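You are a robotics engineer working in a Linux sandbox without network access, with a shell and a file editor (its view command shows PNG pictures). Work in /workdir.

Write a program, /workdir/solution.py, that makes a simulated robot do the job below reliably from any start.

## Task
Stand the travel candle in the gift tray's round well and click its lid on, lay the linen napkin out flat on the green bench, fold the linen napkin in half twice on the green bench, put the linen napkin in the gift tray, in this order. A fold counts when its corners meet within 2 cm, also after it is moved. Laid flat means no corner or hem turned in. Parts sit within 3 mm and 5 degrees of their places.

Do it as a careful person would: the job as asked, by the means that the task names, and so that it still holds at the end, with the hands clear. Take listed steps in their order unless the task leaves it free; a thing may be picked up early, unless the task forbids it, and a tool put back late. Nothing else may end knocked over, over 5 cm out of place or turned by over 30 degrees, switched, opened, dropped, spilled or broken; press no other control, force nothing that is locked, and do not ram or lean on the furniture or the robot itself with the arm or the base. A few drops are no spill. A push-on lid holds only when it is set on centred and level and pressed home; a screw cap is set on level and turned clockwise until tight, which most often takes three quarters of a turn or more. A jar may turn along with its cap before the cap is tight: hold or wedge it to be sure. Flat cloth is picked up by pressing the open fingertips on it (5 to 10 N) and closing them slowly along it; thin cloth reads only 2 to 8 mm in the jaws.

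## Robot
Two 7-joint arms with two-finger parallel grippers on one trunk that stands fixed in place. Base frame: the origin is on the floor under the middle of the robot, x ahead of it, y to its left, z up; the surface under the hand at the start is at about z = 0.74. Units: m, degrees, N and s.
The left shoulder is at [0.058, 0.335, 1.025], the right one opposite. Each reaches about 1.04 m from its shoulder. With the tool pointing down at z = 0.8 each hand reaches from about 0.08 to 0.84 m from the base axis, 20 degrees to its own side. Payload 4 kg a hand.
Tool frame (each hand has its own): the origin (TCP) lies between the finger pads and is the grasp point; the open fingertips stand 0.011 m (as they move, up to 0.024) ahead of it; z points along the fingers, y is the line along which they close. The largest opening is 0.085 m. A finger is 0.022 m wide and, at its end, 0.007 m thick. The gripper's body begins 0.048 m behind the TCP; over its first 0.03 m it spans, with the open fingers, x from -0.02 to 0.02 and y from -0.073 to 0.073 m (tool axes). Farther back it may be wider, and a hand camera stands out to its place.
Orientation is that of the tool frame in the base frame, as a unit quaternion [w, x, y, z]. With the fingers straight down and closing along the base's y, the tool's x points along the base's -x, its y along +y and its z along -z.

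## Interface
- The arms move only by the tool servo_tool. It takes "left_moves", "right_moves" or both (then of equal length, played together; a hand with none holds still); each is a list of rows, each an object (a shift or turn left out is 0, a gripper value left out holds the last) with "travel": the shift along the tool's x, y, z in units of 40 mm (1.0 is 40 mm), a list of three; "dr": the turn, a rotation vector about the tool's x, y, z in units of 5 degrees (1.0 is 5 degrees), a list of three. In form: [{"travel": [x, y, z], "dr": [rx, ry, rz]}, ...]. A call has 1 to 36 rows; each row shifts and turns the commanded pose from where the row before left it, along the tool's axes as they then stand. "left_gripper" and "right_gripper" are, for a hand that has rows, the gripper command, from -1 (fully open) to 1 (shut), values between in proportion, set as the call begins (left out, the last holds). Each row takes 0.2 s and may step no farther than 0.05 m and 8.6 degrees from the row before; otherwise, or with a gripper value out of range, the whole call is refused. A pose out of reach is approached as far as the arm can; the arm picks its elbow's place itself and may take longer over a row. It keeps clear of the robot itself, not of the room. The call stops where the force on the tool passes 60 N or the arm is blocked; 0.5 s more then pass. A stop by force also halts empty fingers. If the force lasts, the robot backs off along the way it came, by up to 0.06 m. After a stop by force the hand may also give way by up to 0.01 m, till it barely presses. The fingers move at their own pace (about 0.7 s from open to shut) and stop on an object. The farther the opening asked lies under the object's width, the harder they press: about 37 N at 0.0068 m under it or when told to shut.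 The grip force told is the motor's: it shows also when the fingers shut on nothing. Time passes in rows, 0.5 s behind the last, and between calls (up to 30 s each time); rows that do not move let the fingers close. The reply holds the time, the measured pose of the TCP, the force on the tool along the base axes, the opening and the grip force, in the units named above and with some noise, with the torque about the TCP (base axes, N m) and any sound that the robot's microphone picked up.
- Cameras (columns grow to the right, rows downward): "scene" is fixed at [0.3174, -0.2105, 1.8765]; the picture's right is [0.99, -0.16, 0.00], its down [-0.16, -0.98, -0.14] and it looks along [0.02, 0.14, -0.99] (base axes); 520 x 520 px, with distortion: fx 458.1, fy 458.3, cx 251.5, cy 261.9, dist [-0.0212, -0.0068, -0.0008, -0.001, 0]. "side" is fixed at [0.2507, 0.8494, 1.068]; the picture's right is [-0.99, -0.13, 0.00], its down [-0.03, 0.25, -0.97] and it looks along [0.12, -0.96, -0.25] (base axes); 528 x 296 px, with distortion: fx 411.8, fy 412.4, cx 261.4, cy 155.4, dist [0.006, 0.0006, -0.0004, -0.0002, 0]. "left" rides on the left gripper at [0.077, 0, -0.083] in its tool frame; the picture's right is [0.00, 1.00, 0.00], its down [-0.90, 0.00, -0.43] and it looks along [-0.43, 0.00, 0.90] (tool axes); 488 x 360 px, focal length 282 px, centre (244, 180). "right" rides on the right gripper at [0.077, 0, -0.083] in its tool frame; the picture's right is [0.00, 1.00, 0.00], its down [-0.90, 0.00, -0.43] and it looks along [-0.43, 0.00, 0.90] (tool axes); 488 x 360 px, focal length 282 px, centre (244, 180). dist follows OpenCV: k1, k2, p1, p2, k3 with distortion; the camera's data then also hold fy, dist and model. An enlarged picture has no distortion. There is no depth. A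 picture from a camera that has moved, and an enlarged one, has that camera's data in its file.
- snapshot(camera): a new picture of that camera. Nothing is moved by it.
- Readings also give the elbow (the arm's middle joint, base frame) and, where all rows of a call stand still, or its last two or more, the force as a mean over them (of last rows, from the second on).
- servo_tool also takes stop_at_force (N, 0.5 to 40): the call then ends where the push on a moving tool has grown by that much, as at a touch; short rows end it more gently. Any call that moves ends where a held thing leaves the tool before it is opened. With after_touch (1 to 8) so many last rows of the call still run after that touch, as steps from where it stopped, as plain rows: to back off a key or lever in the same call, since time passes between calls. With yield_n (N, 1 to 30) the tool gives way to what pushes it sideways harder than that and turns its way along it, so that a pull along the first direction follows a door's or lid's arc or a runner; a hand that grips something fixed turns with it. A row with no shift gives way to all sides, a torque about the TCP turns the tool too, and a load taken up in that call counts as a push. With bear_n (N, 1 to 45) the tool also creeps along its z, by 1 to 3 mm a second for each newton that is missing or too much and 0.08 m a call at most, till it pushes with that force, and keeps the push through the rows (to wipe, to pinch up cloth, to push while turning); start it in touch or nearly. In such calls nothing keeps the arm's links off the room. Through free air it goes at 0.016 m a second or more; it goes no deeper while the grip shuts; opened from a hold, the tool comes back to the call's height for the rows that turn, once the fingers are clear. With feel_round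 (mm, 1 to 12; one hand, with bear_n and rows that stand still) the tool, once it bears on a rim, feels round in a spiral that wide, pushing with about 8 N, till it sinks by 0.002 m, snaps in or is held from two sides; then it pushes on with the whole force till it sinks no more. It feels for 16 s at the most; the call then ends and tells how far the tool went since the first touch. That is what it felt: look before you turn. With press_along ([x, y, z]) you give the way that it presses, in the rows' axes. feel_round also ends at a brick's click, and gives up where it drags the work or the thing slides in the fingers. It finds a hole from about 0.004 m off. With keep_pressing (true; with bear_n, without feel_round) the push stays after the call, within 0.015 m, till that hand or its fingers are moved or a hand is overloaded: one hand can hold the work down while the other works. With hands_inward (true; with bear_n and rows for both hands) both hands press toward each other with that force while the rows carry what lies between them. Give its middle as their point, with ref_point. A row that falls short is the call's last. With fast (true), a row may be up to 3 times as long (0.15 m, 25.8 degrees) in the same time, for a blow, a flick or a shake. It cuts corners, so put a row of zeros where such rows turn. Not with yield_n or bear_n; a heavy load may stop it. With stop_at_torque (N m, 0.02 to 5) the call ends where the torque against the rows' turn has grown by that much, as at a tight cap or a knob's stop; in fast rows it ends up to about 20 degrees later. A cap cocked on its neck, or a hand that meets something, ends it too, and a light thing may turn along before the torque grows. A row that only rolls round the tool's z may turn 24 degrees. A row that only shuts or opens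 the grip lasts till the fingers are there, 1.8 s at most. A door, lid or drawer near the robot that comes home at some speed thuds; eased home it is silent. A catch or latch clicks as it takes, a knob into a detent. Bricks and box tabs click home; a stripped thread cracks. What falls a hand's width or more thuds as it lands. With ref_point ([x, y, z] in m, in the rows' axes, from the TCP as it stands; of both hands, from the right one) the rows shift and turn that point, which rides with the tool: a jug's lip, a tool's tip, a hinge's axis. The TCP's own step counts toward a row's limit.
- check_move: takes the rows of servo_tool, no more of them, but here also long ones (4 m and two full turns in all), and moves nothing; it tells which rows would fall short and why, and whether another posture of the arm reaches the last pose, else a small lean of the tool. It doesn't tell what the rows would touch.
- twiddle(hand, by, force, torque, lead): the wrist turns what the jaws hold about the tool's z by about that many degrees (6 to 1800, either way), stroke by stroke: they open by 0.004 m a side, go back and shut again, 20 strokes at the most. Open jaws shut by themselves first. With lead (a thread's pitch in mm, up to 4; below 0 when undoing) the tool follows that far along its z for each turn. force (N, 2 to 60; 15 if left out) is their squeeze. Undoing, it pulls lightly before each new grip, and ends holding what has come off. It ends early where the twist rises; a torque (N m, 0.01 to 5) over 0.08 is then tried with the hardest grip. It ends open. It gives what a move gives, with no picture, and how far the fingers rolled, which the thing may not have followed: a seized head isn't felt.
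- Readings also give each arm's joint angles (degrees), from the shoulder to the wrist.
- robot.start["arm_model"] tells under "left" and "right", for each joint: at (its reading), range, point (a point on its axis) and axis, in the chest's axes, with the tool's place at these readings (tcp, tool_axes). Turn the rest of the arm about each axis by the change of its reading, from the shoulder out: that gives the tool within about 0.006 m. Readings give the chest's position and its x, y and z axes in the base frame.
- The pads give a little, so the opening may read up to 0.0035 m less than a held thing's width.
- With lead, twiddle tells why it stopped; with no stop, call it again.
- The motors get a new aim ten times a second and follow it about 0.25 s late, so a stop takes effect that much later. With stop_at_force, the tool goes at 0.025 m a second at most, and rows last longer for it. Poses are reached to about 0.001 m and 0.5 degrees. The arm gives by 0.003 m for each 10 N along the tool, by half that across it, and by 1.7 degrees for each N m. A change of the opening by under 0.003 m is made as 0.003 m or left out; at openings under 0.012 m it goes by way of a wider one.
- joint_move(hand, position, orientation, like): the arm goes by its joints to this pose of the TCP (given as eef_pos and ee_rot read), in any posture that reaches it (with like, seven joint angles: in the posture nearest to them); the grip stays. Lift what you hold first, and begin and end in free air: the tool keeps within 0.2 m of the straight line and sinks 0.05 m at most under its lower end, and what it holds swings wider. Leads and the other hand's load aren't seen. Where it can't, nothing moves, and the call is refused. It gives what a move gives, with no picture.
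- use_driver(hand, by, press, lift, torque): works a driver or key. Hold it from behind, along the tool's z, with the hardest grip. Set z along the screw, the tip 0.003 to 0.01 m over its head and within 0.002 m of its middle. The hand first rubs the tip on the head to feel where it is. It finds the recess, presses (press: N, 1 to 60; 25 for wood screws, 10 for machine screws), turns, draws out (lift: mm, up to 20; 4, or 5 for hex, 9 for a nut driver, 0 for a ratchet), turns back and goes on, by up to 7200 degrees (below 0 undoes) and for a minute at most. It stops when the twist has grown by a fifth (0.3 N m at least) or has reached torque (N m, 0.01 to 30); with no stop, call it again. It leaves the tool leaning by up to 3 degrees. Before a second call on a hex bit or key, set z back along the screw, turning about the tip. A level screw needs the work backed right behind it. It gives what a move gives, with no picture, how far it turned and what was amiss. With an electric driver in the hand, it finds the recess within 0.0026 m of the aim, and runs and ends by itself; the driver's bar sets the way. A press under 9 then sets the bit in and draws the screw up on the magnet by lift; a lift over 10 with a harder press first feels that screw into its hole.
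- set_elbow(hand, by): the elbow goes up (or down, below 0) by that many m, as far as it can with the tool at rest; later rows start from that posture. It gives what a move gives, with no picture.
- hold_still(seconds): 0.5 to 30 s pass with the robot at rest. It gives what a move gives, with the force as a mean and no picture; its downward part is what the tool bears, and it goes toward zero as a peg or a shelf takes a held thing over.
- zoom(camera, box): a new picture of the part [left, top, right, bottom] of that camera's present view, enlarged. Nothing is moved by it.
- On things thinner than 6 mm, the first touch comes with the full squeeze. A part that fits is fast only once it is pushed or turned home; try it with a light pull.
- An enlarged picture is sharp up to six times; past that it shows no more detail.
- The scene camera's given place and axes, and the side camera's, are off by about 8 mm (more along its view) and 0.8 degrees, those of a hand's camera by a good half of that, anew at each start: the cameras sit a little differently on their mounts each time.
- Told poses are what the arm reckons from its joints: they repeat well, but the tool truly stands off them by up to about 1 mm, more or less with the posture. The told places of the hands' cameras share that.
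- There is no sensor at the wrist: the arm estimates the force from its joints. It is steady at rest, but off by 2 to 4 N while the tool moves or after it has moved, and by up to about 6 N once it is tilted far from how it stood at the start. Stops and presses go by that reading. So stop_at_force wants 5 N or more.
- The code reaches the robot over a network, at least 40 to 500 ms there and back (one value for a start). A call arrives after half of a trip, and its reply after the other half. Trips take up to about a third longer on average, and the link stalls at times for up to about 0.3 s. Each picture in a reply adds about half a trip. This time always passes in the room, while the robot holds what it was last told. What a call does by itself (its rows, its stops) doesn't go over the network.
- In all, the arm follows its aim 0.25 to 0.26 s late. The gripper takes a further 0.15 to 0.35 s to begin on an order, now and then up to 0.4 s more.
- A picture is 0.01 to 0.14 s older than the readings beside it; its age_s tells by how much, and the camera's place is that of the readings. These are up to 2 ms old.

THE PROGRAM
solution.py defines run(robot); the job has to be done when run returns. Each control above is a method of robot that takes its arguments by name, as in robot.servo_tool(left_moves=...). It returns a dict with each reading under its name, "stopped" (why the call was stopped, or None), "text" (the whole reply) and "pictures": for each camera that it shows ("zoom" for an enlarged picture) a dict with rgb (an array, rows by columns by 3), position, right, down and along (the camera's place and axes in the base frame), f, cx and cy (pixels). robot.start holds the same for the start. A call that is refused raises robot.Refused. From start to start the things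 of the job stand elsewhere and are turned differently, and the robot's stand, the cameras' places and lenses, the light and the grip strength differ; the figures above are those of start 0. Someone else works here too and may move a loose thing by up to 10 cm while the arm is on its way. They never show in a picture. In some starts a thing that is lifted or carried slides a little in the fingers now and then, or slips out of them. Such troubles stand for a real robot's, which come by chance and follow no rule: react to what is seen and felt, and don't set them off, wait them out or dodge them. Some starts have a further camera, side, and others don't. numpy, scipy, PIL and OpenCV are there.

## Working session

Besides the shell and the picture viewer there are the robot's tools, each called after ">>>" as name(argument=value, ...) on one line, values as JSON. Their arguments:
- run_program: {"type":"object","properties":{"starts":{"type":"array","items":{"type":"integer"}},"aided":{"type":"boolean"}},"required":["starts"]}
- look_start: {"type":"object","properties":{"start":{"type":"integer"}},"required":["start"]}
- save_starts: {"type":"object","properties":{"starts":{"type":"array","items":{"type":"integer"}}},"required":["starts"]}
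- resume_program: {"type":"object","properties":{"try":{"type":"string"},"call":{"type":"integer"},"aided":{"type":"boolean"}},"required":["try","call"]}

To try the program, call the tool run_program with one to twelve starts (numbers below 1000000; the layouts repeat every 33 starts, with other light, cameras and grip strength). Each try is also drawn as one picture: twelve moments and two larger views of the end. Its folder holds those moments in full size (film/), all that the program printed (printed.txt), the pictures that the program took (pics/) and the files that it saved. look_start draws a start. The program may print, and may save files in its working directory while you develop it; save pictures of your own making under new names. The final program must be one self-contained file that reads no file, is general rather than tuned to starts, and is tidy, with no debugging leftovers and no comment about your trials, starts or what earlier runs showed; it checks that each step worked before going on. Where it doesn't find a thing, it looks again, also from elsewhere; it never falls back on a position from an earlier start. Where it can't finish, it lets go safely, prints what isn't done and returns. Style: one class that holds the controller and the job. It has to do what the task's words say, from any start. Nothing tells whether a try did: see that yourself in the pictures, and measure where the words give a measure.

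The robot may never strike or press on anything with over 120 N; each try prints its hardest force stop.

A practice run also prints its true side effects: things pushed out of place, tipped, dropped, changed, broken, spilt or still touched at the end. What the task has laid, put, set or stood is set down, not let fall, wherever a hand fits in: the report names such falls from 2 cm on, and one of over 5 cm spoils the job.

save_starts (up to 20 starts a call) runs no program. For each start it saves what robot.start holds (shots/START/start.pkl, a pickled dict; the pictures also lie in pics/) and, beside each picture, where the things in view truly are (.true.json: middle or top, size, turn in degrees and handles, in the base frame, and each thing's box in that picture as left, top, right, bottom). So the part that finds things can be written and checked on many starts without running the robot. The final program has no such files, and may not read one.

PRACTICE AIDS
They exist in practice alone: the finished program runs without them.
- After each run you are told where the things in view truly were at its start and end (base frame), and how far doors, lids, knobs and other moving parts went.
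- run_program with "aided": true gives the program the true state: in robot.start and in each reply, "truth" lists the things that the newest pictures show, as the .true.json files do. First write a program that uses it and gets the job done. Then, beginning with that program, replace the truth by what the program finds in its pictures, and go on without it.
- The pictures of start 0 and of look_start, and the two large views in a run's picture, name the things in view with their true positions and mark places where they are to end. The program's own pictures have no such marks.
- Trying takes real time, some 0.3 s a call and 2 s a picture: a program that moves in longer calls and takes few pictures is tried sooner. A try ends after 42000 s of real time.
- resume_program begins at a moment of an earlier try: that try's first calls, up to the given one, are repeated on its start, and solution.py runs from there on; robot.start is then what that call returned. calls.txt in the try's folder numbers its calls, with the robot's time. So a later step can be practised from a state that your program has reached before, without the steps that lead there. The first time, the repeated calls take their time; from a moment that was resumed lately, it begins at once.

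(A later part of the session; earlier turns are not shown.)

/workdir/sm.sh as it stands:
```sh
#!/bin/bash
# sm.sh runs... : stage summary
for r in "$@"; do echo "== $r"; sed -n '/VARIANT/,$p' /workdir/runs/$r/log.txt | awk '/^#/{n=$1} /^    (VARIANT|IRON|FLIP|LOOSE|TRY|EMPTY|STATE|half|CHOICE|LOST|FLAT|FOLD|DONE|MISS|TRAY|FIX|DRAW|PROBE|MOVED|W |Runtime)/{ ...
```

```bash
cd /workdir; cat src/a_head.py src/c_cloth.py
```

```text
"""Packs the gift tray: candle into its well, lid clicked on, napkin spread, folded twice and laid in.

Everything is found with the two hand cameras. A pose is the 6-vector (x, y, z, yaw, lean x, lean y):
at yaw 0 the fingers point down and close along the base's y, with the camera on the robot's side.
"""
import contextlib
import itertools
import math

import cv2
import numpy as np
from scipy.ndimage import gaussian_filter1d, minimum_filter1d
from scipy.optimize import least_squares
from scipy.spatial import cKDTree
from scipy.spatial.transform import Rotation

HANDS = ('left', 'right')
SIDE = {'left': 1, 'right': -1}
SHOULDER = {'left': np.array([0.058, 0.335, 1.025]), 'right': np.array([0.058, -0.335, 1.025])}
UPPER_ARM, FOREARM, WRIST_TO_TCP = 0.421, 0.314, 0.309
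WRIST_NEAREST, WRIST_FARTHEST = 0.25, 0.71
FINGERS_DOWN = np.diag([-1.0, 1.0, -1.0])
WIDEST, PINCH = 0.085, 0.046
# Balls that cover fingers, knuckles, camera and wrist: x, y, z in the tool's axes, and the radius.
HAND_BALLS = np.array([[0, 0.025, 0, 0.02], [0, -0.025, 0, 0.02], [0, 0.047, -0.06, 0.025], [0, -0.047, -0.06, 0.025],
                       [0.08, 0.035, -0.1, 0.028], [0.08, -0.035, -0.1, 0.028], [0, 0, -0.11, 0.045],
                       [0, 0, -0.17, 0.047], [0, 0, -0.24, 0.05], [0, 0, -WRIST_TO_TCP, 0.062]])

BENCH = 0.74
FREE_AIR = 0.89
CELL = 0.002
NAPKIN_SIDE = 0.338
WHOLE_HEM = 0.145
# What the outline of the napkin may lack in size and in fullness when it lies flat, folded once and folded twice.
SHORTFALL, HOLLOW = (0.006, 0.012, 0.018), (0.013, 0.016, 0.018)
TRAY_SIZE = np.array([0.294, 0.222])
TRAY_TOP, TRAY_FLOOR = 0.764, 0.745
WELL_OFFSET, COMPARTMENT_OFFSET, COMPARTMENT_SIDE = 0.111, -0.033, 0.21
# Round things. radius, far_drop, contrast: the edge that the camera follows; bias: how much too far away
# shading makes it look. width, height: the size. tips: how high over its foot the fingertips take it.
# seat: what it goes on or into. floor, rim, over: the height of its foot when it is seated, when it is
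# caught on the seat's rim, and when it is carried over the seat.
ROUND = {
    'candle': {'radius': 0.023, 'far_drop': 0.005, 'contrast': 0.4, 'bias': 0.0008, 'width': 0.049, 'height': 0.040,
               'tips': 0.0225, 'seat': 'well', 'floor': 0.748, 'rim': TRAY_TOP, 'over': 0.78},
    'lid': {'radius': 0.0257, 'far_drop': 0.0, 'contrast': 0.4, 'bias': -0.0004, 'width': 0.054, 'height': 0.012,
            'tips': 0.0015, 'seat': 'candle', 'floor': 0.778, 'rim': 0.788, 'over': 0.805},
    'well': {'radius': 0.026, 'far_drop': 0.0, 'contrast': 0.25, 'bias': -0.001},
}


# ---------------------------------------------------------------------------------- geometry

def length(v):
    return float(np.linalg.norm(v))


def unit(v):
    return np.asarray(v, float) / max(length(v), 1e-9)


def heading(v):
    return math.degrees(math.atan2(v[1], v[0]))


def wrap(angle):
    return (angle + 180) % 360 - 180


def toward(angle):
    return np.array([math.cos(math.radians(angle)), math.sin(math.radians(angle))])


def turned(v, angle):
    return length(v) * toward(heading(v) + angle)


def pose(xy, z, yaw, lean=(0.0, 0.0)):
    return np.array([xy[0], xy[1], z, yaw, lean[0], lean[1]], float)


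def shifted(p, xy=(0.0, 0.0), z=0.0):
    return p + pose(xy, z, 0)


def axes(p):
    """The tool's axes at a pose, as columns."""
    lean = Rotation.from_rotvec([p[5], -p[4], 0.0], degrees=True)
    return (lean * Rotation.from_euler('z', p[3], degrees=True)).as_matrix() @ FINGERS_DOWN


def reaching(hand, xy, z, yaw, way=None, lean=(0.0, 0.0)):
    """The pose at this place, leaning (outward, or along the way) no more than the arm needs to get there."""
    out = np.append(xy[:2], z) - SHOULDER[hand]
    steps = np.array(sorted(range(-20, 71), key=abs))[:, None]
    leans = lean + steps * (unit(out[:2]) if way is None else math.copysign(1, way @ out[:2]) * way)
    tilt = np.radians(np.linalg.norm(leans, axis=1, keepdims=True))
    fingers = np.hstack([np.radians(leans) * np.sinc(tilt / np.pi), -np.cos(tilt)])
    wrist = np.linalg.norm(out - WRIST_TO_TCP * fingers, axis=1)
    fits = (wrist > WRIST_NEAREST) & (wrist < WRIST_FARTHEST)
    return pose(xy, z, yaw, leans[fits.argmax() if fits.any() else -1])


def lifted(hand, p):
    return p if p[2] >= FREE_AIR else reaching(hand, p, FREE_AIR, p[3])


def elbow_up(hand, p):
    """Joint angles near those of the posture with the elbow up and a little out."""
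    azimuth = SIDE[hand] * heading(p[:2] - SHOULDER[hand][:2])
    return [-azimuth - 20, 35, -30, 85, 20, 65, wrap(azimuth - SIDE[hand] * p[3] + 180)]


def arm_balls(hand, p):
    """Balls that cover the hand and the forearm at a pose, with the elbow up."""
    centres = p[:3] + HAND_BALLS[:, :3] @ axes(p).T
    arm = centres[-1] - SHOULDER[hand]
    along = (length(arm) ** 2 + UPPER_ARM ** 2 - FOREARM ** 2) / (2 * length(arm))
    up = unit([0, 0, 1] - unit(arm)[2] * unit(arm)) * math.sqrt(max(UPPER_ARM ** 2 - along ** 2, 0))
    forearm = np.linspace(SHOULDER[hand] + along * unit(arm) + up, centres[-1], 4, endpoint=False)
    return np.column_stack([np.vstack([centres, forearm]), np.append(HAND_BALLS[:, 3], [0.06] * 4)])


def gap(balls, others):
    return (np.linalg.norm(balls[:, None, :3] - others[:, :3], axis=2) - balls[:, 3:] - others[:, 3]).min()


def tip_ahead(width):
    """How far the fingertips stand ahead of the TCP at an opening."""
    return float(np.interp(width, [0.0, 0.03, 0.05, 0.06, WIDEST], [0.0245, 0.0235, 0.0205, 0.0185, 0.011]))


def touching(hand, xy, yaw, height=0.0, lean=(0.0, 0.0)):
    """The pose that puts the shut fingertips at this height over a point of the bench."""
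    p = reaching(hand, xy, BENCH + height + tip_ahead(0), yaw, lean=lean)
    tips = axes(p)[:, 2] * tip_ahead(0)
    return pose(xy - tips[:2], BENCH + height - tips[2] + 0.011 * abs(axes(p)[2, 0]), yaw, p[4:])


def pinching(hand, xy, yaw, opening, lean=(0.0, 0.0)):
    """The pose from which both open fingertips, level with each other, come down round a point of the bench."""
    p = reaching(hand, xy, BENCH + tip_ahead(opening), yaw, toward(yaw), lean)
    tool = axes(p)
    tips = tool[:, 2] * (tip_ahead(opening) + 0.006) - 0.011 * np.clip(tool[2, 0] / 0.08, -1, 1) * tool[:, 0]
    return pose(xy - tips[:2], BENCH - tips[2], yaw, p[4:])


def grid(low, high, cell, z):
    x, y = np.meshgrid(np.arange(low[0], high[0], cell), np.arange(low[1], high[1], cell), indexing='ij')
    return np.stack([x, y, np.full_like(x, z)], -1)


def grid_around(middle, span, cell, z):
    return grid(np.asarray(middle[:2]) - span, np.asarray(middle[:2]) + span + cell / 2, cell, z)


# ---------------------------------------------------------------------- finding the napkin

def cross(a, b):
    return a[..., 0] * b[..., 1] - a[..., 1] * b[..., 0]


def trace(mask, points):
    """A mask's outline, counterclockwise, with a point every millimetre."""
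    cells = max(cv2.findContours(mask.astype(np.uint8), cv2.RETR_EXTERNAL, cv2.CHAIN_APPROX_NONE)[0], key=len)[:, 0]
    line = gaussian_filter1d(points[cells[:, 1], cells[:, 0], :2], 1.2, axis=0, mode='wrap')
    line = line if cross(line, np.roll(line, -1, 0)).sum() > 0 else line[::-1]
    line = np.vstack([line, line[0]])
    run = np.append(0, np.cumsum(np.linalg.norm(np.diff(line, axis=0), axis=1)))
    return np.column_stack([np.interp(np.arange(0, run[-1], 0.001), run, c) for c in line.T])


def find_napkin(views, points, free):
    """The napkin on the free points: its outline, where that is red, and whether all of it shows; or None."""
    bare, covered = bench_map(views, points)
    cell, covered = points[1, 0, 0] - points[0, 0, 0], covered & free
    linen = np.any([sample(v, v['clear'] & (v['warm'] > 0.2) & (np.abs(v['blue'] - 0.02) < 0.08), points) > 0.5
                    for v in views], 0)
    red = np.any([sample(v, v['clear'] & (v['warm'] > 0.55), points) > 0.5 for v in views], 0)
    parts = [b for b in blobs(shrink(covered, 4)) if (b & linen).sum() > max(0.4 * b.sum(), 0.004 / cell ** 2)
             and (b & red).sum() > 0.004 * b.sum()]
    if not parts:
        return None
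    mask = grow(parts[0], 9) & grow(shrink(covered, 2), 3) & covered
    outline = trace(mask, points)
    return {'outline': outline, 'red': cKDTree(points[red & mask][:, :2]).query(outline)[0] < 0.006,
            'whole': bare[grow(mask, 3) & ~mask].mean() > 0.97}


def find_newcomer(before, after, points):
    """The outline of what has come into the tray between two views of it, or None."""
    change = np.abs(sample(after, after['warm'], points) - sample(before, before['warm'], points)) > 0.05
    parts = blobs(shrink(grow(change & (sample(after, after['clear'], points) > 0.99), 2), 10))
    return trace(grow(parts[0], 12) & shrink(grow(change, 3), 3), points) if parts else None


def inner_angles(outline, reach):
    back, ahead = np.roll(outline, reach, 0) - outline, np.roll(outline, -reach, 0) - outline
    return np.degrees(np.arctan2(cross(ahead, back), (ahead * back).sum(1))) % 360


def vertex(outline, k, reach=30):
    """The outline at its point k: the place, the way inward, and how much it looks like a corner of the napkin."""
    sides = [np.take(outline, k + way * np.arange(6, reach + 6), 0, mode='wrap') for way in (1, -1)]
    middles, ways = [s.mean(0) for s in sides], [unit(s[-10:].mean(0) - s[:10].mean(0)) for s in sides]
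    tip = middles[0] + ways[0] * cross(middles[1] - middles[0], ways[1]) / max(cross(*ways), 0.2)
    bent = max(np.abs(cross(s - m, w)).max() for s, m, w in zip(sides, middles, ways))
    blunt = np.linalg.norm(outline - tip, axis=1).min()
    angle = heading([ways[0] @ ways[1], cross(*ways)]) % 360
    return {'index': k, 'at': tip if blunt < 0.006 else outline[k], 'inward': toward(heading(ways[0]) + angle / 2),
            'angle': angle,
            'square': 1 / (1 + ((angle - 90) / (15 if angle > 90 else 30)) ** 2 + ((blunt + 2 * bent) / 0.007) ** 2)}


def vertices(outline):
    angles = inner_angles(outline, 30)
    return [vertex(outline, k) for k in np.flatnonzero((angles < 150) & (angles == minimum_filter1d(angles, 30, mode='wrap')))]


def ranked_pairs(napkin, trailing, weights):
    """Pairs of points that likely lie on one hem, at best at its corners: (score, first, next), the best first.

    trailing tells for each point of the outline how far it lies behind the edge that was last held: what hung
    lowest is a true corner or hem, while the held edge may be a mere fold. weights tell how much that counts
    for the point that trails less and for the one that trails more.
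    """
    outline = napkin['outline']
    jutting, notches = vertices(outline), np.clip(inner_angles(outline, 20) - 190, 0, None)
    plain = [dict(vertex(outline, k), square=0.0) for k in range(0, len(outline), 25)]
    pairs = []
    for a, b in itertools.chain(itertools.permutations(jutting, 2), itertools.product(jutting, plain),
                                itertools.product(plain, jutting)):
        between = (a['index'] + np.arange((b['index'] - a['index']) % len(outline))) % len(outline)
        span, way, run = length(b['at'] - a['at']), unit(b['at'] - a['at']), len(between) / 1000
        if span < 0.17 or run > 0.45:
            continue
        straight = 1 / (1 + (np.abs(cross(outline[between] - a['at'], way)).max() / 0.02) ** 2)
        fitting = 1 / (1 + ((span - np.clip(span, 0.3, 0.34)) / 0.015) ** 2)
        limit = min(0.21 + 0.2 * straight, NAPKIN_SIDE + 0.013)
        behind = np.sort(np.clip(trailing[[a['index'], b['index']]], 0, 0.25))
        score = (1.4 * max(a['square'], b['square']) + 0.7 * min(a['square'], b['square']) + straight * (0.3 + fitting)
                 + 3 * min(run, limit) - 6 * max(run - limit, 0) - notches[between].sum() / 2500
                 + 0.8 * napkin['red'][between].mean() + behind @ weights)
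        pairs.append((score, a, b))
    return sorted(pairs, key=lambda pair: -pair[0])


def inside(outline, points):
    """How far each point lies inside the outline."""
    distance, k = cKDTree(outline).query(points)
    along = np.roll(outline, -3, 0) - np.roll(outline, 3, 0)
    return distance * np.sign(cross(along[k], points - outline[k]))


def pinch_spot(outline, point, closing, opening):
    """The place nearest to a point at which both fingertips stand on the cloth, and how far off that is."""
    spots = grid_around(point, 0.06, CELL, 0)[..., :2].reshape(-1, 2)
    margin = np.minimum(*(inside(outline, spots + s * (opening / 2 + 0.0035) * closing) for s in (1, -1)))
    off = np.linalg.norm(spots - point, axis=1) + 5 * np.clip(0.007 - margin, 0, None)
    return spots[off.argmin()], off.min()


def frame(outline):
    """The corners of the smallest rectangle round the outline, counterclockwise from the near left one."""
    box = cv2.boxPoints(cv2.minAreaRect((outline * 1000).astype(np.float32))).astype(float) / 1000
    return np.array(sorted(box, key=lambda c: (heading(c - box.mean(0)) - 90) % 360))


def sides(box):
    """The rectangle's short and long side."""
    return np.sort(np.linalg.norm(box[:2] - box[1:3], axis=1))


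def hollow(outline):
    """How far the outline stays behind the rectangle round it, at the worst place."""
    box = frame(outline)
    rim = np.linspace(box, np.roll(box, -1, 0), 40).reshape(-1, 1, 2)
    return np.linalg.norm(rim - outline, axis=2).min(1).max()


def flaws(outline):
    """Where the outline stays behind the whole napkin's square: (point of the square, point of the outline)."""
    box = frame(outline)
    for k in (1, 3):
        lack = NAPKIN_SIDE - length(box[k] - box[0])
        if lack > 0.01:
            way = unit(box[k] - box[0])
            box = box + lack * np.outer(np.sign((box - box.mean(0)) @ way), way)
    rim = np.linspace(box, np.roll(box, -1, 0), 40).reshape(-1, 2)
    lacks, nearest = cKDTree(outline).query(rim)
    found = []
    while lacks.max() > 0.0085 and len(found) < 8:
        k = lacks.argmax()
        found.append((rim[k], outline[nearest[k]]))
        lacks[np.linalg.norm(rim - rim[k], axis=1) < 0.06] = 0
    return found


def area(outline):
    return cross(outline, np.roll(outline, -1, 0)).sum() / 2


def is_folded(outline, folds):
    """Whether the outline is that of the napkin neatly folded so many times; 0 for the napkin laid flat."""
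    off = sides(frame(outline)) - NAPKIN_SIDE / np.array([[1, 1], [2, 1], [2, 2]][folds])
    return off.min() > -SHORTFALL[folds] and off.max() < 0.009 and hollow(outline) < HOLLOW[folds]
```

```bash
cd /workdir; cat src/d_job.py; cat src/dev.py; cat src/x_cloth7.py; cat sn.py
```

```text
# ---------------------------------------------------------------------- controller and job

class GiftPacker:
    """Moves the two arms and does the job step by step; a step that can't be done raises RuntimeError."""

    def __init__(self, robot):
        self.robot, self.now = robot, robot.start
        self.mat = dict.fromkeys(HANDS)
        self.mount = dict.fromkeys(HANDS, np.zeros(6))
        self.front = self.well = self.tray = self.tray_axis = self.napkin = None
        self.laid, self.weights, self.held = 0, (2, 5), []
        self.clicked = False

    # ------------------------------------------------------------------------------ moving

    def at(self, hand):
        """The hand's measured pose."""
        position, (w, x, y, z) = self.now[hand + '_eef_pos'], self.now[hand + '_ee_rot']
        tool = Rotation.from_quat([x, y, z, w]).as_matrix()
        lean = unit(tool[:2, 2]) * math.degrees(math.atan2(length(tool[:2, 2]), -tool[2, 2]))
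        yaw = -heading((axes(pose(position, 0, 0, lean)).T @ tool)[:2, 0])
        wound = heading(position - SHOULDER[hand]) + SIDE[hand] * (180 - self.now[hand + '_joint angles'][6])
        return pose(position, position[2], wound + wrap(yaw - wound), lean)

    def width(self, hand):
        return self.now[hand + '_width']

    def is_at(self, hand, p):
        miss = self.at(hand) - p
        return length(miss[:3]) < 0.004 and abs(wrap(miss[3])) + length(miss[4:]) < 4

    def move(self, paths, step=0.048, turn=8.3, width=None, rows=1, **options):
        """Takes the hands together through their waypoints, and tells what stopped them, if anything."""
        ways = [np.vstack([self.at(hand), path]) for hand, path in paths.items()]
        ways = np.array([np.pad(w, ((0, max(map(len, ways)) - len(w)), (0, 0)), 'edge') for w in ways])
        legs = np.diff(ways, axis=1)
        need = np.maximum(np.linalg.norm(legs[..., :3], axis=2) / step,
                          (np.abs(legs[..., 3]) + np.linalg.norm(legs[..., 4:], axis=2)) / turn).max(0)
        knots = np.append(0, np.cumsum(need + 1e-6))
        count, moves = max(rows, math.ceil(knots[-1] - 1e-3)), {}
        for hand, way in zip(paths, ways):
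            way = np.column_stack([np.interp(np.linspace(0, knots[-1], count + 1), knots, c) for c in way.T])
            moves[hand] = [{'travel': (axes(a).T @ (b - a)[:3] / 0.04).tolist(),
                            'dr': (Rotation.from_matrix(axes(a).T @ axes(b)).as_rotvec(degrees=True) / 5).tolist()}
                           for a, b in zip(way, way[1:])]
            if width is not None:
                options[hand + '_gripper'] = float(np.clip(1 - 2 * width / WIDEST, -1, 1))
        for k in range(0, count, 36):
            self.now = self.robot.servo_tool(**{h + '_moves': m[k:k + 36] for h, m in moves.items()}, **options)
            self.clicked |= 'snap' in self.now['text'] or 'click' in self.now['text']
            if self.now['stopped']:
                return self.now['stopped']
        return None

    def hold(self, hands, rows=1, **options):
        return self.move({hand: self.at(hand) for hand in hands}, rows=rows, **options)

    def try_go(self, targets, width=None):
        """Takes empty hands to their poses, a long way through free air; tells whether they got there."""
        far = [h for h, p in targets.items() if length((p - self.at(h))[:2]) > 0.07 or abs((p - self.at(h))[3]) > 30]
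        low = [h for h in far if self.at(h)[2] < FREE_AIR - 0.01]
        if low:
            self.move({hand: lifted(hand, self.at(hand)) for hand in low})
        for hand in far:
            p = lifted(hand, targets[hand])
            x, y, z, w = Rotation.from_matrix(axes(p)).as_quat()
            with contextlib.suppress(self.robot.Refused):
                self.now = self.robot.joint_move(hand=hand, position=p[:3].tolist(), orientation=[w, x, y, z],
                                                 like=elbow_up(hand, p))
        if not all(self.is_at(h, p) and (width is None or abs(self.width(h) - width) < 0.003) for h, p in targets.items()):
            self.move({h: [lifted(h, p) if h in far else p, p] for h, p in targets.items()}, width=width)
        return all(self.is_at(hand, p) for hand, p in targets.items())

    def go(self, targets, width=None):
        if not (self.try_go(targets, width) or self.try_go(targets, width)):
            raise RuntimeError(f'the {" or ".join(targets)} hand does not get where it should')

    # ----------------------------------------------------------------------------- looking

    def look(self, hand):
        picture = self.robot.snapshot(camera=hand)['pictures'][hand]
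        view = remount(make_view(picture, hand, self.mat[hand]), self.mount[hand])
        self.mat[hand] = view['mat']
        return view

    def calibrate(self):
        """Finds the bench's front edge and how the cameras sit on the hands, from views of the mat."""
        self.go({hand: pose((0.36, SIDE[hand] * 0.22), 1.1, SIDE[hand] * 10) for hand in reversed(HANDS)}, WIDEST)
        views = [self.look(hand) for hand in HANDS]
        points = grid((0.1, -0.3), (1.0, 0.3), CELL, BENCH)
        bare = bench_map(views, points)[0].mean(1) > 0.3
        if not bare.any():
            raise RuntimeError('the green bench is not in view')
        self.front = points[bare.argmax(), 0, 0]
        x = min(self.front + 0.2, 0.58)
        for yaw, z in ((190, 0.92), (100, 0.92), (10, 0.9), (10, 1.0)):
            self.go({hand: pose((x, SIDE[hand] * 0.23), z, SIDE[hand] * yaw) for hand in HANDS}, WIDEST)
            views += [self.look(hand) for hand in HANDS]
        self.mount = mount_errors(views)

    def survey(self, finder):
        """Looks over the bench from one place after another till finder, given a view, finds something."""
        for ahead, aside, z in ((0.05, 0.25, 1.1), (0.0, 0.4, 1.05), (0.15, 0.15, 1.05), (0.2, 0.35, 1.0)):
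            self.go({h: reaching(h, (max(self.front + ahead, 0.3), SIDE[h] * min(aside, 0.3 + 0.1 * SIDE[h])), z, SIDE[h] * 15)
                     for h in HANDS}, WIDEST)
            for hand in HANDS:
                found = finder(self.look(hand))
                if found is not None:
                    return found
        return None

    def inspect(self, hand, kind, guess, yaw):
        """Looks closely at a round thing from just above, and gives the middle of its top or None."""
        target = reaching(hand, guess[:2] + 0.05 * toward(yaw), max(guess[2] + 0.07, 0.845), yaw)
        self.go({hand: target}, 0.076)
        return spot_round(self.look(hand), kind, guess, 0.014)

    def locate_tray(self):
        """Finds the tray's well and compartment."""
        middle = self.tray
        for z in (1.1, 1.12, 1.15, 1.08):
            if middle is None:
                middle = self.survey(lambda view: find_tray(view)[0] if view['hand'] == 'right' else None)
            if middle is None:
                break
            self.go({'right': reaching('right', middle + [0, 0.015], z, -90)})
            view = self.look('right')
            middle, axis = find_tray(view)
            if axis is None:
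                continue
            if self.tray_axis is None:
                self.tray_axis = max(axis, -axis, key=lambda way: fit_round(
                    view, 'well', np.append(middle + WELL_OFFSET * way, TRAY_TOP), 0.012)[1])
            self.tray_axis = axis * np.sign(self.tray_axis @ axis)
            self.tray, self.well = middle, middle + WELL_OFFSET * self.tray_axis
            return
        raise RuntimeError('the gift tray is not found')

    # ---------------------------------------------------------------------- candle and lid

    def room_map(self, view):
        """Points of the bench and how far each lies from the nearest thing on it that the view shows."""
        points = grid((self.front, -0.7), (self.front + 0.6, 0.75), 2 * CELL, BENCH + 0.01)
        return points[..., :2], depth(~shrink(bench_map([view], points)[1], 1)) * 2 * CELL

    def roomy_yaw(self, hand, top, view):
        """The yaw at which the open fingers have most room beside a part."""
        points, room = self.room_map(view)

        def cost(turn):
            fingers = [top[:2] + reach * toward(SIDE[hand] * turn + 90) for reach in (-0.06, 0.06)]
            free = min(0.02, *(room.flat[np.linalg.norm(points - f, axis=2).argmin()] for f in fingers))
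            uneven = abs(axes(reaching(hand, top, BENCH + 0.025, SIDE[hand] * turn))[2, 1])
            return turn / 8000 + uneven / 2 - free

        return SIDE[hand] * min(range(20, 171, 15), key=cost)

    def relay_spot(self, view):
        """A bare place near the bench's front that both hands reach."""
        points, room = self.room_map(view)
        far = np.max([np.linalg.norm(points - SHOULDER[hand][:2], axis=2) for hand in HANDS], 0)
        inside = np.minimum(points[..., 0] - self.front, points[..., 1] - self.well[1] - TRAY_SIZE[1] / 2)
        score = np.minimum(np.minimum(room, inside), 0.09) - 0.1 * far - (far > 0.65)
        return points.reshape(-1, 2)[score.argmax()]

    def route(self, start, end, view):
        """Points of a short way over the bench from start to end that keeps off what lies between."""
        points, room = self.room_map(view)
        room[np.linalg.norm(points - start, axis=2) < 0.05] = 1
        room[points[..., 1] < self.well[1] + TRAY_SIZE[1]] = 1

        def cost(way):
            cells = np.clip((way - points[0, 0]) / (2 * CELL), 0, np.array(room.shape) - 1).astype(int)
            crowded = np.clip(0.05 - room[tuple(cells.T)], 0, None)
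            return np.linalg.norm(np.diff(way, axis=0), axis=1) @ (1 + 200 * crowded[1:])

        low, high = np.minimum(start, end), np.maximum(start, end) + 0.02
        vias = [(start + end) / 2, *grid((self.front + 0.03, low[1]), high, 0.02, 0)[..., :2].reshape(-1, 2)]
        return min((np.vstack([np.linspace(start, via, 25), np.linspace(via, end, 25)]) for via in vias), key=cost)

    def holds(self, hand, kind):
        return abs(self.width(hand) - ROUND[kind]['width']) < 0.004 and self.now[hand + '_grasp_force'] > 5

    def let_go(self, hand):
        for _ in range(2):
            if self.width(hand) < 0.07:
                self.hold([hand], width=0.076)
        self.move({hand: lifted(hand, self.at(hand))})

    def pick(self, hand, kind, guess, yaw):
        """Grips the candle or lid by its sides, and gives the middle of its top in the tool's axes, or None."""
        shape = ROUND[kind]
        top = self.inspect(hand, kind, guess, yaw)
        if top is None:
            return None
        grip = reaching(hand, top, top[2] - shape['height'] + shape['tips'] + tip_ahead(shape['width']), yaw)
        self.move({hand: shifted(grip, z=top[2] + 0.035 - grip[2])})
        self.move({hand: grip}, 0.005, stop_at_force=12)
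        between = spot_round(self.look(hand), kind, top, 0.008)
        if self.is_at(hand, grip) and between is not None and length(between - top) < 0.005:
            self.hold([hand], width=shape['width'] - 0.008)
            if self.holds(hand, kind):
                return axes(grip).T @ (top - self.at(hand)[:3]) * [1, 0, 1]
        self.let_go(hand)
        return None

    def carry(self, hand, kind, held, way, yaw):
        """Carries the held part low along the way, and higher near the well; tells whether it got there."""
        here, lift = self.at(hand), held[2] + ROUND[kind]['height']
        feet = np.interp(np.linalg.norm(way - self.well, axis=1), [0.08, 0.14], [ROUND[kind]['over'], TRAY_TOP + 0.008])
        path = [pose(xy, foot + lift, turn, turned(here[4:], turn - here[3]))
                for xy, foot, turn in zip(way, feet, np.interp(range(len(way)), [10, 40], [here[3], yaw]))]
        self.move({hand: path}, 0.035)
        return self.holds(hand, kind) and self.is_at(hand, path[-1])

    def set_down(self, hand, kind, held, xy, floor, rim):
        """Lowers the held part onto the floor at xy; where it lands on a rim instead, feels round for the way in."""
        p, tool = self.at(hand), axes(self.at(hand))
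        seen = fit_round(self.look(hand), kind, p[:3] + tool @ held, 0.012, [tool[:, 2], np.zeros(3)])[0]
        slid = (seen - p[:3]) @ tool[:, 2] - held[2]
        foot = tool @ (held + [0, 0, slid if 0.0045 < abs(slid) < 0.011 else 0]) - [0, 0, ROUND[kind]['height']]
        down = pose(xy - foot[:2], floor - foot[2], p[3], p[4:])
        misses = grid_around((0, 0), 0.006, 0.0003, 0)[..., :2]
        belief = np.exp(-(misses ** 2).sum(-1) / (2 * 0.0015 ** 2))
        for _ in range(12):
            aim = shifted(down, misses.reshape(-1, 2)[blur(belief, 3).argmax()])
            over = shifted(aim, z=rim - floor + 0.006)
            self.move({hand: [pose(self.at(hand), max(over[2], self.at(hand)[2]), p[3], p[4:]),
                              pose(over, max(over[2], self.at(hand)[2]), p[3], p[4:]), over]}, 0.02, rows=2)
            self.move({hand: shifted(aim, z=-0.008)}, 0.002, stop_at_force=6)
            if not self.holds(hand, kind):
                return False
            if rim == floor or self.at(hand)[2] - down[2] < (rim - floor) / 2:
                return True
            belief[np.linalg.norm(misses - (self.at(hand) - down)[:2], axis=-1) < 0.0012] *= 0.1
        return False

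    def transfer(self, hand, kind, top, view, to_well):
        """Takes the candle or lid from where it is to the well, or to a place where the right hand gets it."""
        shape, yaw = ROUND[kind], SIDE[hand] * 70
        held = self.pick(hand, kind, top, self.roomy_yaw(hand, top, view))
        if held is None:
            return False
        if to_well and self.carry(hand, kind, held, self.route(top[:2], self.well + 0.06 * toward(yaw), view), yaw):
            self.move({hand: shifted(self.at(hand), z=max(0.0, 0.835 - self.at(hand)[2]))})
            seat = spot_round(self.look(hand), shape['seat'], np.append(self.well, shape['rim']), 0.012)
            if seat is not None:
                self.well = seat[:2]
                if self.set_down(hand, kind, held, self.well, shape['floor'], shape['rim']):
                    self.let_go(hand)
                    return True
        if self.holds(hand, kind):
            spot = self.relay_spot(view)
            self.carry(hand, kind, held, self.route(self.at(hand)[:2], spot, view), yaw)
            if self.holds(hand, kind):
                self.set_down(hand, kind, held, self.at(hand)[:2], BENCH, BENCH)
        self.let_go(hand)
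        return False

    def bring(self, kind):
        """Finds the candle or lid and sets it in its place at the well, by way of the left hand if need be."""
        def finder(view):
            top = find_round(view, kind)
            return None if top is None else (top, view)

        for _ in range(8):
            found = self.survey(finder)
            if found is None:
                break
            top, view = found
            if length((top - SHOULDER['right'])[:2]) > 0.66:
                self.transfer('left', kind, top, view, False)
                continue
            self.go({'left': pose((0.3, 0.5), 1.05, 40)})
            if not self.transfer('right', kind, top, view, True):
                self.locate_tray()
                continue
            top = self.inspect('right', kind, np.append(self.well, ROUND[kind]['floor'] + ROUND[kind]['height']), -70)
            note(kind, 'at', top, 'well', self.well)
            if top is not None and length(top[:2] - self.well) < 0.005:
                self.well = top[:2] if kind == 'candle' else self.well
                return
            if top is not None:
                self.transfer('right', kind, top, view, False)
        raise RuntimeError(f'the {kind} does not get to its place')

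    def stand_candle(self):
        self.bring('candle')

    def close_candle(self):
        self.clicked = False
        self.bring('lid')
        seated = pose(self.well, ROUND['lid']['floor'] + ROUND['lid']['height'] + tip_ahead(0), -70)
        self.go({'right': shifted(seated, z=0.025)}, 0)
        self.hold(['right'], width=0)
        for deeper in (0.0, 0.0015, 0.003):
            self.move({'right': shifted(seated, z=-0.005)}, 0.003, stop_at_force=8)
            self.hold(['right'], 8, bear_n=45)
            if deeper and not self.clicked:
                self.move({'right': shifted(self.at('right'), z=-deeper)}, rows=3)
            home = self.clicked or deeper == 0.003 and self.at('right')[2] < seated[2]
            self.move({'right': shifted(seated, z=0.03)})
            if home:
                return
        raise RuntimeError('the lid does not click on')



# ---------------------------------------------------------------- development wrapper
import pickle as _pickle, time as _time, traceback as _tb, builtins as _bi


class _Logged:
    def __init__(self, robot):
        self._r, self.start, self.Refused, self.n = robot, robot.start, robot.Refused, 0
        self.log = open('log.txt', 'w', buffering=1)
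        self.dump = open('calls.pkl', 'wb')
        self.truth = robot.start.get('truth')
        self._save('start', {}, robot.start)

    def _save(self, name, kw, r):
        r = dict(r)
        r['pictures'] = {c: dict(p, rgb=cv2.imencode('.png', p['rgb'])[1]) for c, p in r.get('pictures', {}).items()}
        _pickle.dump((name, kw, r), self.dump); self.dump.flush()

    def __getattr__(self, name):
        def call(**kw):
            t = _time.time()
            r = getattr(self._r, name)(**kw)
            self.n += 1
            self._save(name, kw, r)
            if r.get('truth') and r.get('pictures'): self.truth = r['truth']
            args = {k: (len(v) if k.endswith('moves') else np.round(v, 3).tolist() if not isinstance(v, (str, bool)) else v) for k, v in kw.items()}
            s = f'#{self.n} {name} {args} real {_time.time() - t:.0f}'
            if 'time_s' in r:
                s += f" t={r['time_s']}"
                for h in ('left', 'right'):
                    if h + '_moves' in kw or kw.get('hand') == h:
                        s += f" | {h[0]} {r[h + '_eef_pos']} F{r[h + '_wrist_force']} w{r[h + '_width']} g{r[h + '_grasp_force']}"
                extra = [l for l in r['text'].split('\n') if not l.startswith(('time_s', 'left_', 'right_', 'chest', 'left joints', 'right joints'))]
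                if extra: s += ' || ' + ' / '.join(extra)
            elif name == 'check_move':
                s += ' ' + r['text']
            elif r.get('truth'):
                for o in r['truth']:
                    if o['name'] == 'linen napkin': s += f" nap {o['own_corners']} open {o['lies_open']} top {o['top_z']}"
                    elif o['name'].startswith('travel') and getattr(self, 'parts', True): s += f" {o['name'][-3:]} {o['centre']} tilt {o['tilt']}"
            self.log.write(s + '\n')
            return r
        return call

    def thing(self, name):
        for o in self.truth or []:
            if o['name'] == name: return o


_LOG = []


def note(*a):
    s = ' '.join(str(np.round(x, 4).tolist()) if isinstance(x, (np.ndarray, np.floating, float)) else str(x) for x in a)
    if _LOG: _LOG[0].write('    ' + s + '\n')
    else: _bi.print('    ' + s)


_run = run


def run(robot):
    r = _Logged(robot)
    _LOG[:] = [r.log]
    try:
        _run(r)
    except Exception:
        note(_tb.format_exc())
        print(_tb.format_exc()[-400:])


PATIENCE = 800
# start: classic, bite, tilt, hang
PLAN = {0.4353: (1, .024, 1.1, 1), 0.4464: (1, .030, 1.1, 0), 0.4232: (1, .024, 1.3, 0), 0.4693: (1, .030, 1.3, 1),
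        0.444: (1, .027, 1.1, 1), 0.4962: (1, .024, 1.1, 0),
        0.5208: (0, .024, 1.1, 1), 0.5195: (0, .030, 1.1, 1), 0.5181: (0, .024, 1.3, 0), 0.5386: (0, .030, 1.3, 0),
        0.5009: (0, .027, 1.1, 0), 0.5104: (0, .024, 1.3, 1)}


def run(robot):
    job = GiftPacker(robot)
    job.classic, job.bite, job.tilt, job.hang = PLAN.get(robot.start['left_eef_pos'][0], PLAN[0.4353])
    job.repeat = True
    job.calibrate()
    note('mount', job.mount, 'front', job.front)
    job.locate_tray()
    job.stand_candle()
    job.close_candle()
    robot.parts = False
    note('VARIANT', job.classic, job.bite, job.tilt, job.hang, 'tray', job.tray, job.tray_axis)
    job.pack_napkin()
import sys
from cv import *
# sn.py cols w run:fromtag:totag[:crop] : the working snapshots (not the SEE ones) between two marks
from st import groups
items=[]
for a in sys.argv[3:]:
    run,t0,t1=a.split(':')[:3]; C=load(run); see={k for g in groups(run,C) for k in g}
    lo=mark(run,t0)[0]; hi=([n for n in mark(run,t1) if n>lo]+[len(C)-1])[0]
    for k in range(lo,hi+1):
        if C[k][0]=='snapshot' and k not in see and C[k][1]['camera'] in HANDS:
            h=C[k][1]['camera']; r=C[k][2]; b=C[k-1][2]
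            if b.get(h+'_eef_pos',[0,0,2])[2]>1.02: continue
            im=pic(C,k)['rgb']; im=np.clip(im*(230/np.percentile(im,99.5)),0,255).astype(np.uint8)
            if a.count(':')>2: im=im[70:300,100:388]
            items.append((f"{run.split('start')[1]}#{k} w{b.get(h+'_width',0)*1e3:.1f} z{b.get(h+'_eef_pos',[0,0,0])[2]*1e3-740:.0f}",im))
sheet(items,int(sys.argv[1]),int(sys.argv[2]))
```

```bash
cd /workdir; sed -n '/folding and packing it/,$p' old/e_job_013.py; ./sm.sh 014_start12 014_start18 014_start19 014_start21 014_start15
```

```text
    # --------------------------------------------------------------- folding and packing it

    def lay_down(self, end, way, angle, floor):
        """Lifts the napkin's middle line till both halves hang free, and lays it down along the way, with the
        hands at end. The hems touch down at a shallow slope, so that they trail and don't turn under."""
        now, drop = self.stance(HANDS), NAPKIN_SIDE / 2 - 0.021
        half = now[4] - 0.002
        path = [(*(end - back * way), z, angle, half) for back, z in (
            (0.33, drop + 0.03), (0.31, drop + 0.01), (0.16, drop - 0.016), (0.025, floor + 0.014), (0, floor))]
        done = self.sweep(HANDS, [(*now[:2], drop + 0.03, now[3], half), path[0]], 0.025)
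        if done:
            self.hold(HANDS, 2)
            done = self.sweep(HANDS, path[1:], 0.025)
        if not done:
            self.lay_anew(HANDS, 0)
            return
        self.release(HANDS)
        self.napkin = end - 0.06 * way

    def yaw_for(self, hand, angle, turn):
        """The yaw, angle or its opposite, that leaves the wrist room for a turn."""
        return min(angle + np.arange(-540, 541, 180), key=lambda yaw: abs(SIDE[hand] * (yaw + turn / 2) - 170))

    def fold_once(self, outline):
        """Pinches the ends of the middle line, a little off it so that the lower half will peep out, and folds."""
        box = frame(outline)
        ends = [box[[0, 3]].mean(0), box[[1, 2]].mean(0)]
        across = heading(ends[0] - ends[1])
        grips = {hand: pinching(hand, end + 0.004 * toward(across + 90) - SIDE[hand] * 0.012 * toward(across),
                                self.yaw_for(hand, across, 25 - across), PINCH) for hand, end in zip(HANDS, ends)}
        if self.pinch(grips):
            self.lay_down(np.array([self.workplace()[0], max(self.workplace()[1] - 0.06, -0.02)]) + 0.062 * toward(-65), toward(-65), 25, 0.004)

    def fold_way(self):
        """The way of the second fold: the one with room for the run-up to the place beside the compartment."""
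        return toward(0 if self.compartment()[0] > 0.55 else 180)

    def fold_again(self, outline):
        """Pinches both layers at the middles of the hems and of the crease, and folds."""
        box = frame(outline)
        k = int(length(box[0] - box[1]) < length(box[1] - box[2]))
        ends = sorted([box[[k, k + 1]].mean(0), box[[k + 2, (k + 3) % 4]].mean(0)], key=lambda p: -p[1])
        across = heading(ends[0] - ends[1])
        ends, out = [outline[np.linalg.norm(outline - end, axis=1).argmin()] for end in ends], toward(across)
        hands = list(HANDS)
        for hem_in, crease_in, crease_lean, force in self.tries:
            grips = {'left': pinching('left', ends[0] - hem_in * out, across + 180, PINCH, -12 * out),
                     'right': pinching('right', ends[1] + crease_in * out, across - 360, PINCH, crease_lean * out)}
            note('TRY', hands, hem_in, crease_in, crease_lean, force)
            if not self.pinch({hand: grips[hand] for hand in hands}, force=force):
                break
            hands = [hand for hand in HANDS if self.width(hand) < 0.003]
            if not hands:
                way = self.fold_way()
                self.lay_down([self.compartment()[0], self.workplace()[1]] + 0.062 * way, way, 90, 0.007)
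                return
            for hand in hands:
                self.look(hand)
            self.stroke(dict.fromkeys(hands, (0, 0)), width=PINCH)
            self.move({hand: shifted(self.at(hand), z=0.04) for hand in hands})
        self.release(HANDS)

    def scoop(self, edge, out, yaw):
        """One finger holds the folded napkin down while the other pushes its edge up against it."""
        opening = self.bite + 0.009
        p = pinching('right', edge + (opening / 2 - self.bite) * out, yaw, opening, -3.5 * out)
        self.go({'right': shifted(p, z=0.04)}, opening)
        self.move({'right': shifted(p, z=0.012)}, 0.02)
        self.move({'right': shifted(p, z=0.002)}, 0.005)
        self.hold(['right'], 7, bear_n=8)
        start = self.at('right')
        for width in [*np.arange(opening - 0.008, 0.014, -0.007), 0]:
            xy = start[:2] - (opening - max(width, 0.008)) / 2 * out
            self.move({'right': shifted(self.at('right'), xy - self.at('right')[:2])}, rows=2, bear_n=8, width=width)
        self.hold(['right'])
        self.look('right')
        note('W scoop', self.width('right'))
        return self.width('right') > 0.0025

    def unscoop(self, out):
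        """Sets the scooped edge down and lets it go, with the inner finger staying where it is."""
        self.hold(['right'], 5, bear_n=5)
        for width in np.linspace(self.width('right'), 0.024, 3)[1:]:
            self.move({'right': shifted(self.at('right'), (width - self.width('right')) / 2 * out)}, rows=2, bear_n=5, width=width)
        self.look('right')
        if self.comb:
            here = self.at('right')
            self.move({'right': [shifted(here, z=0.008), shifted(here, 0.012 * out, 0.009), shifted(here, 0.02 * out, 0.03)]}, 0.005)
        self.move({'right': lifted('right', self.at('right'))})

    def look_into_tray(self, middle):
        self.go({'right': reaching('right', middle - [0.03, 0], 1.0, -180, lean=(10, 0))}, WIDEST)
        return self.look('right')

    def put_in_tray(self, outline):
        """Draws the folded napkin over the rim into the tray, and tells whether it then lies there neatly."""
        self.locate_tray()
        middle, way = self.compartment(), turned(self.tray_axis, 90)
        way, box = -np.sign(way[1]) * way, frame(outline)
        empty = self.look_into_tray(middle)
        self.park('left')
        a, b = max(zip(box, np.roll(box, -1, 0)), key=lambda side: (side[0] + side[1]) @ (toward(180) if self.crease_first else way))
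        out, edge = turned(unit(b - a), -90), outline[np.linalg.norm(outline - (a + b) / 2, axis=1).argmin()]
        turn = wrap(heading(way) - heading(out))
        yaw, ahead = self.yaw_for('right', heading(out) + 90, turn), NAPKIN_SIDE / 4 - self.bite + 0.004
        if not self.scoop(edge, out, yaw):
            self.unscoop(out)
            return False
        centre, gate = box.mean(0), middle - 0.19 * way
        path = [(*(centre + (gate - centre) * t + (ahead + 0.02) * turned(out, turn * min(1.5 * t, 1))), self.lift,
                 yaw + turn * min(1.5 * t, 1), 0) for t in np.linspace(0.1, 1, 7)]
        path += [(*(middle + s * way), z, yaw + turn, 0)
                 for s, z in ((-0.06, self.lift), (0, 0.028), (ahead - 0.01, 0.014), (ahead, 0.013))]
        for part in (path[:7], path[7:8], path[8:]):
            held = self.sweep(['right'], part, 0.015)
            self.look('right')
            if not held:
                break
        if held:
            self.unscoop(way)
        else:
            self.release(['right'])
        self.napkin = (centre + self.tips('right')[:2]) / 2
        for again in range(4):
            outline = find_newcomer(empty, self.look_into_tray(middle), grid_around(middle, 0.16, 0.001, TRAY_FLOOR + 0.005))
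            if outline is None:
                break
            local = (outline - middle) @ np.array([way, self.tray_axis]).T
            good = np.abs(local).max() < COMPARTMENT_SIDE / 2 and is_folded(outline, 2)
            self.report('TRAY', outline, good, np.abs(local).max(0), middle)
            if good and not again and not self.repeat:
                return True
            corners = -unit(way + self.fold_way())
            spot = pinch_spot(outline, middle + 0.063 * corners, corners, PINCH)[0]
            if np.abs(spot - middle).max() > 0.07:
                break
            if self.now['time_s'] > PATIENCE:
                return True
            if self.pinch({'right': shifted(pinching('right', spot, heading(corners) - 270, PINCH), z=0.007)}):
                self.lay_anew(['right'], 0)
                break
        return False

    def pack_napkin(self):
        """Spreads the napkin, folds it twice and puts it in the tray; whatever comes out untidy is done anew."""
        self.napkin, folds = self.workplace() + [0.1, 0.3], 0
        while self.now['time_s'] < PATIENCE + 200:
            napkin = self.see_napkin()
            folds = next((n for n in (folds, folds - 1) if n > 0 and is_folded(napkin['outline'], n)), 0)
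            note('FOLDS', folds)
            if folds == 0:
                napkin = self.spread_napkin(napkin)
                note('FLAT ')
            self.laid, self.weights = 0, (2, 5)
            if folds < 2:
                (self.fold_again if folds else self.fold_once)(napkin['outline'])
                folds += 1
            elif self.put_in_tray(napkin['outline']):
                return
        raise RuntimeError('the napkin does not come to lie neatly folded in the tray')

    def report(self, tag, outline, *more):
        t = self.robot.thing('linen napkin')
        c = np.array(t['own_corners']) if t else np.zeros((4, 3))
        g = [length(c[i] - c[j]) for i, j in itertools.combinations(range(4), 2)]
        note(tag, np.round(sides(frame(outline)) * 1e3).astype(int), 'h%.0f' % (hollow(outline) * 1e3), 'a%.3f' % area(outline),
             t and t['lies_open'], t and 'top%.0f' % (t['top_z'] * 1e3 - 740),
             np.array([v * 1e3 for v in g if v < 0.15 and t and t['lies_open'] < 0.56]).round().astype(int), *more[:2])
        if tag == 'TRAY':
            view = self.look('right')
            for box in (frame(outline), more[2] + [[0.11, 0.11], [0.03, 0.03]]):
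                uv = project(view, np.column_stack([box, np.full(len(box), 0.75)]))
                lo, hi = np.clip(uv.min(0) - 8, 0, None), np.minimum(uv.max(0) + 8, (488, 360))
                with contextlib.suppress(self.robot.Refused):
                    self.robot.zoom(camera='right', box=[int(v) for v in (*lo, *hi)])
== 014_start12
VARIANT 0 .03 1.1 1
 #95 [172,213] h86 a0.025 .21 top64 [126,119,27]  C (0,F) W .0025 .0025 half .111 
 #115 [284,285] h53 a0.067 .6 top42 C (-1,T) W .0025 .0025 half .1539 
 #137 [330,341] h12 a0.108 .96 top16 DRAW 1 
 #149 [334,338] h10 a0.110 .99 top8 IRON right .0101 
 #160 [335,338] h12 a0.110 .99 top7 FLAT W .0019 .0019 
 #174 [171,339] h7 a0.056 .52 top10 [3,6] LOOSE 1 FOLDS 1 W scoop .0025 
 #201 [172,177] h20 a0.027 .26 top46 [39,41,49,5,31,29] LOOSE 0 FOLDS 2 W scoop .0065 
 #233 TRAY [175,262] h62 a0.035 .4 top49 [33,17] False [0.16,.1151] W .0028 
 #254 [145,304] h67 a0.033 .32 top46 [69,49]  C (0,T) W .0025 .0019 half .1008 
 #274 [187,322] h61 a0.044 .4 top35 [141,111] C (0,T) W .0025 .0019 half .2313 
 #298 [192,379] h128 a0.042 .39 top38 [128,51,92] C (0,F) W .0019 .0028 half .1286 
 #318 [285,333] h27 a0.090 .81 top24 DRAW -1 
 #330 [286,338] h22 a0.092 .83 top23 IRON right .0619 IRON right .059 IRON right .0553 IRON right .0562 IRON left .0548 IRON left .0549 IRON left .0557 IRON left .0557 
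 #370 [290,337] h16 a0.094 .84 top18 
== 014_start18
VARIANT 0 .03 1.3 0
 #99 [165,242] h73 a0.026 .24 top61 [103,123,25]  C (0,F) W .0026 .0043 half .1245 
 #124 [234,257] h109 a0.038 .36 top51 [19] C (0,F) W .0033 .0023 half .0868 
 #144 [221,287] h57 a0.054 .48 top38 [100] C (-1,F) W .0026 .0026 half .1386 
 #167 [297,308] h45 a0.079 .72 top35 C (1,T) W .0033 .0026 half .1242 
 #190 [285,322] h15 a0.087 .79 top22 C (-1,F) W .004 .0033 half .143 
 #212 [325,336] h21 a0.101 .9 top23 C (1,T) W .0036 .0023 half .1608 
 #235 [325,340] h10 a0.106 .93 top16 DRAW -1 
 #247 [339,340] h9 a0.112 .98 top7 FLAT W .0026 .0023 
 #261 [173,341] h8 a0.056 .51 top13 [4,2] LOOSE 1 FOLDS 1 W scoop .0023 
 #288 [174,178] h22 a0.028 .25 top34 [34,34,26,2,27,26] LOOSE 0 FOLDS 2 W scoop .0059 
 #316 [175,178] h22 a0.027 .26 top34 [29,31,21,2,26,26] LOOSE 0 FOLDS 2 W scoop .005 
 #348 TRAY [177,240] h64 a0.032 .41 top33 [19,5] False [0.16,.114] 
== 014_start19
VARIANT 0 .027 1.1 0
 #79 [174,239] h58 a0.031 .27 top76 [122,125,39]  C (0,F) W .0024 .0024 half .1274 
 #99 [246,280] h92 a0.050 .44 top52 [80] C (0,T) W .0024 .0085 half .1039 
 #119 [251,272] h35 a0.063 .56 top39 C (-1,T) W .002 .0024 half .1067 
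 #141 [290,334] h60 a0.084 .76 top27 C (-1,F) W .002 .002 half .1519 
 #163 [330,341] h31 a0.104 .93 top16 C (-1,F) W .0024 .0027 half .1513 
 #186 [330,337] h44 a0.100 .88 top28 C (1,T) W .002 .0024 half .1524 
 #209 [335,338] h17 a0.110 .99 top11 DRAW -1 
 #221 [339,342] h18 a0.112 1.0 top8 IRON right .0088 IRON right .0176 
 #236 [339,342] h18 a0.113 1.0 top8 C (1,T) FLIP 0 W .002 .0017 half .157 
 #259 [303,341] h18 a0.099 .89 top39 DRAW 1 
 #271 [305,340] h13 a0.101 .91 top36 IRON right .0384 IRON right .0394 IRON right .0347 IRON right .0344 IRON left .0343 IRON left .0353 IRON left .0348 IRON left .0365 
 #311 [340,341] h10 a0.112 1.0 top11 FLAT W .0024 .0024 
 #325 [172,341] h7 a0.057 .53 top15 [18,9] LOOSE 1 FOLDS 1 W scoop .0075 
 #351 [195,240] h78 a0.033 .31 top29 [28,22,42]  
== 014_start21
VARIANT 0 .024 1.3 1
 #97 [186,247] h68 a0.030 .28 top70 [121,50]  C (0,F) W .0024 .0024 half .1122 
 #117 [279,294] h125 a0.055 .51 top49 [148] C (-1,F) W .0045 .0024 half .1064 
 #140 [277,306] h49 a0.065 .59 top32 C (1,T) W .0024 .0039 half .1373 
 #163 [331,334] h15 a0.106 .95 top27 DRAW -1 
 #175 [336,338] h10 a0.110 .99 top9 IRON left .0091 IRON left .0103 
 #190 [337,338] h11 a0.110 .99 top9 FLAT W .0024 .0024 
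 #204 [175,336] h10 a0.055 .5 top16 [4,2] LOOSE 1 FOLDS 1 W scoop .0024 
 #230 [185,283] h93 a0.038 .36 top28 [4,20,24]  W .0045 
 #249 [191,299] h88 a0.042 .4 top49 [147,14] C (0,T) W .0021 .0021 half .0922 
 #268 [239,320] h58 a0.067 .61 top33 C (-1,T) W .0021 .0021 half .154 
 #290 [329,331] h46 a0.098 .87 top21 C (1,T) W .0024 .0021 half .1568 
 #313 [333,337] h18 a0.109 .98 top15 DRAW -1 
 #325 [336,338] h7 a0.111 1.0 top11 FLAT W .0024 .0024 
 #339 [172,337] h17 a0.055 .5 top24 [3,7] LOOSE 0 FOLDS 1 W scoop .0015 
 #365 [195,280] h88 a0.038 .36 top31 [7,31,24]  
== 014_start15
VARIANT 1 .03 1.1 0
 #85 [155,201] h45 a0.022 .22 top65 [121,140,77]  C (0,F) W .0036 .0024 half .1448 
 #105 [262,310] h125 a0.061 .54 top55 [101] C (-1,T) W .0031 .0024 half .1033 
 #128 [316,323] h54 a0.088 .79 top28 C (-1,F) W .0024 .0031 half .1531 
 #151 [332,340] h15 a0.107 .96 top17 DRAW 1 
 #163 [338,339] h5 a0.112 1.0 top5 FLAT W scoop .0017 .0019 
 #191 [173,339] h13 a0.055 .5 top17 [4,23] LOOSE 1 FOLDS 1 W scoop .0031 
 #218 [176,277] h83 a0.034 .32 top41 [56,35,23]  W .0053 
 #237 [189,348] h44 a0.053 .49 top34 [55,120] C (1,F) W .0019 .0024 half .1446 
 #260 [311,311] h140 a0.062 .57 top34 C (1,F) W .0036 .0019 half .1384 
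 #283 [290,333] h130 a0.065 .59 top29 C (-1,T) W .0024 .0024 LOST 
 #307 [167,370] h75 a0.041 .39 top38 [143,62] C (0,F) W .0024 .0024 half .2011 
 #327 [238,378] h127 a0.054 .48 top31 [61] C (-1,F) W .0029 .0019 half .1308 
 #350 [316,335] h48 a0.093 .83 top30 C (-1,F) W .0031 .0024 half .1622 
 #374 [325,340] h37 a0.101 .9 top17 
```

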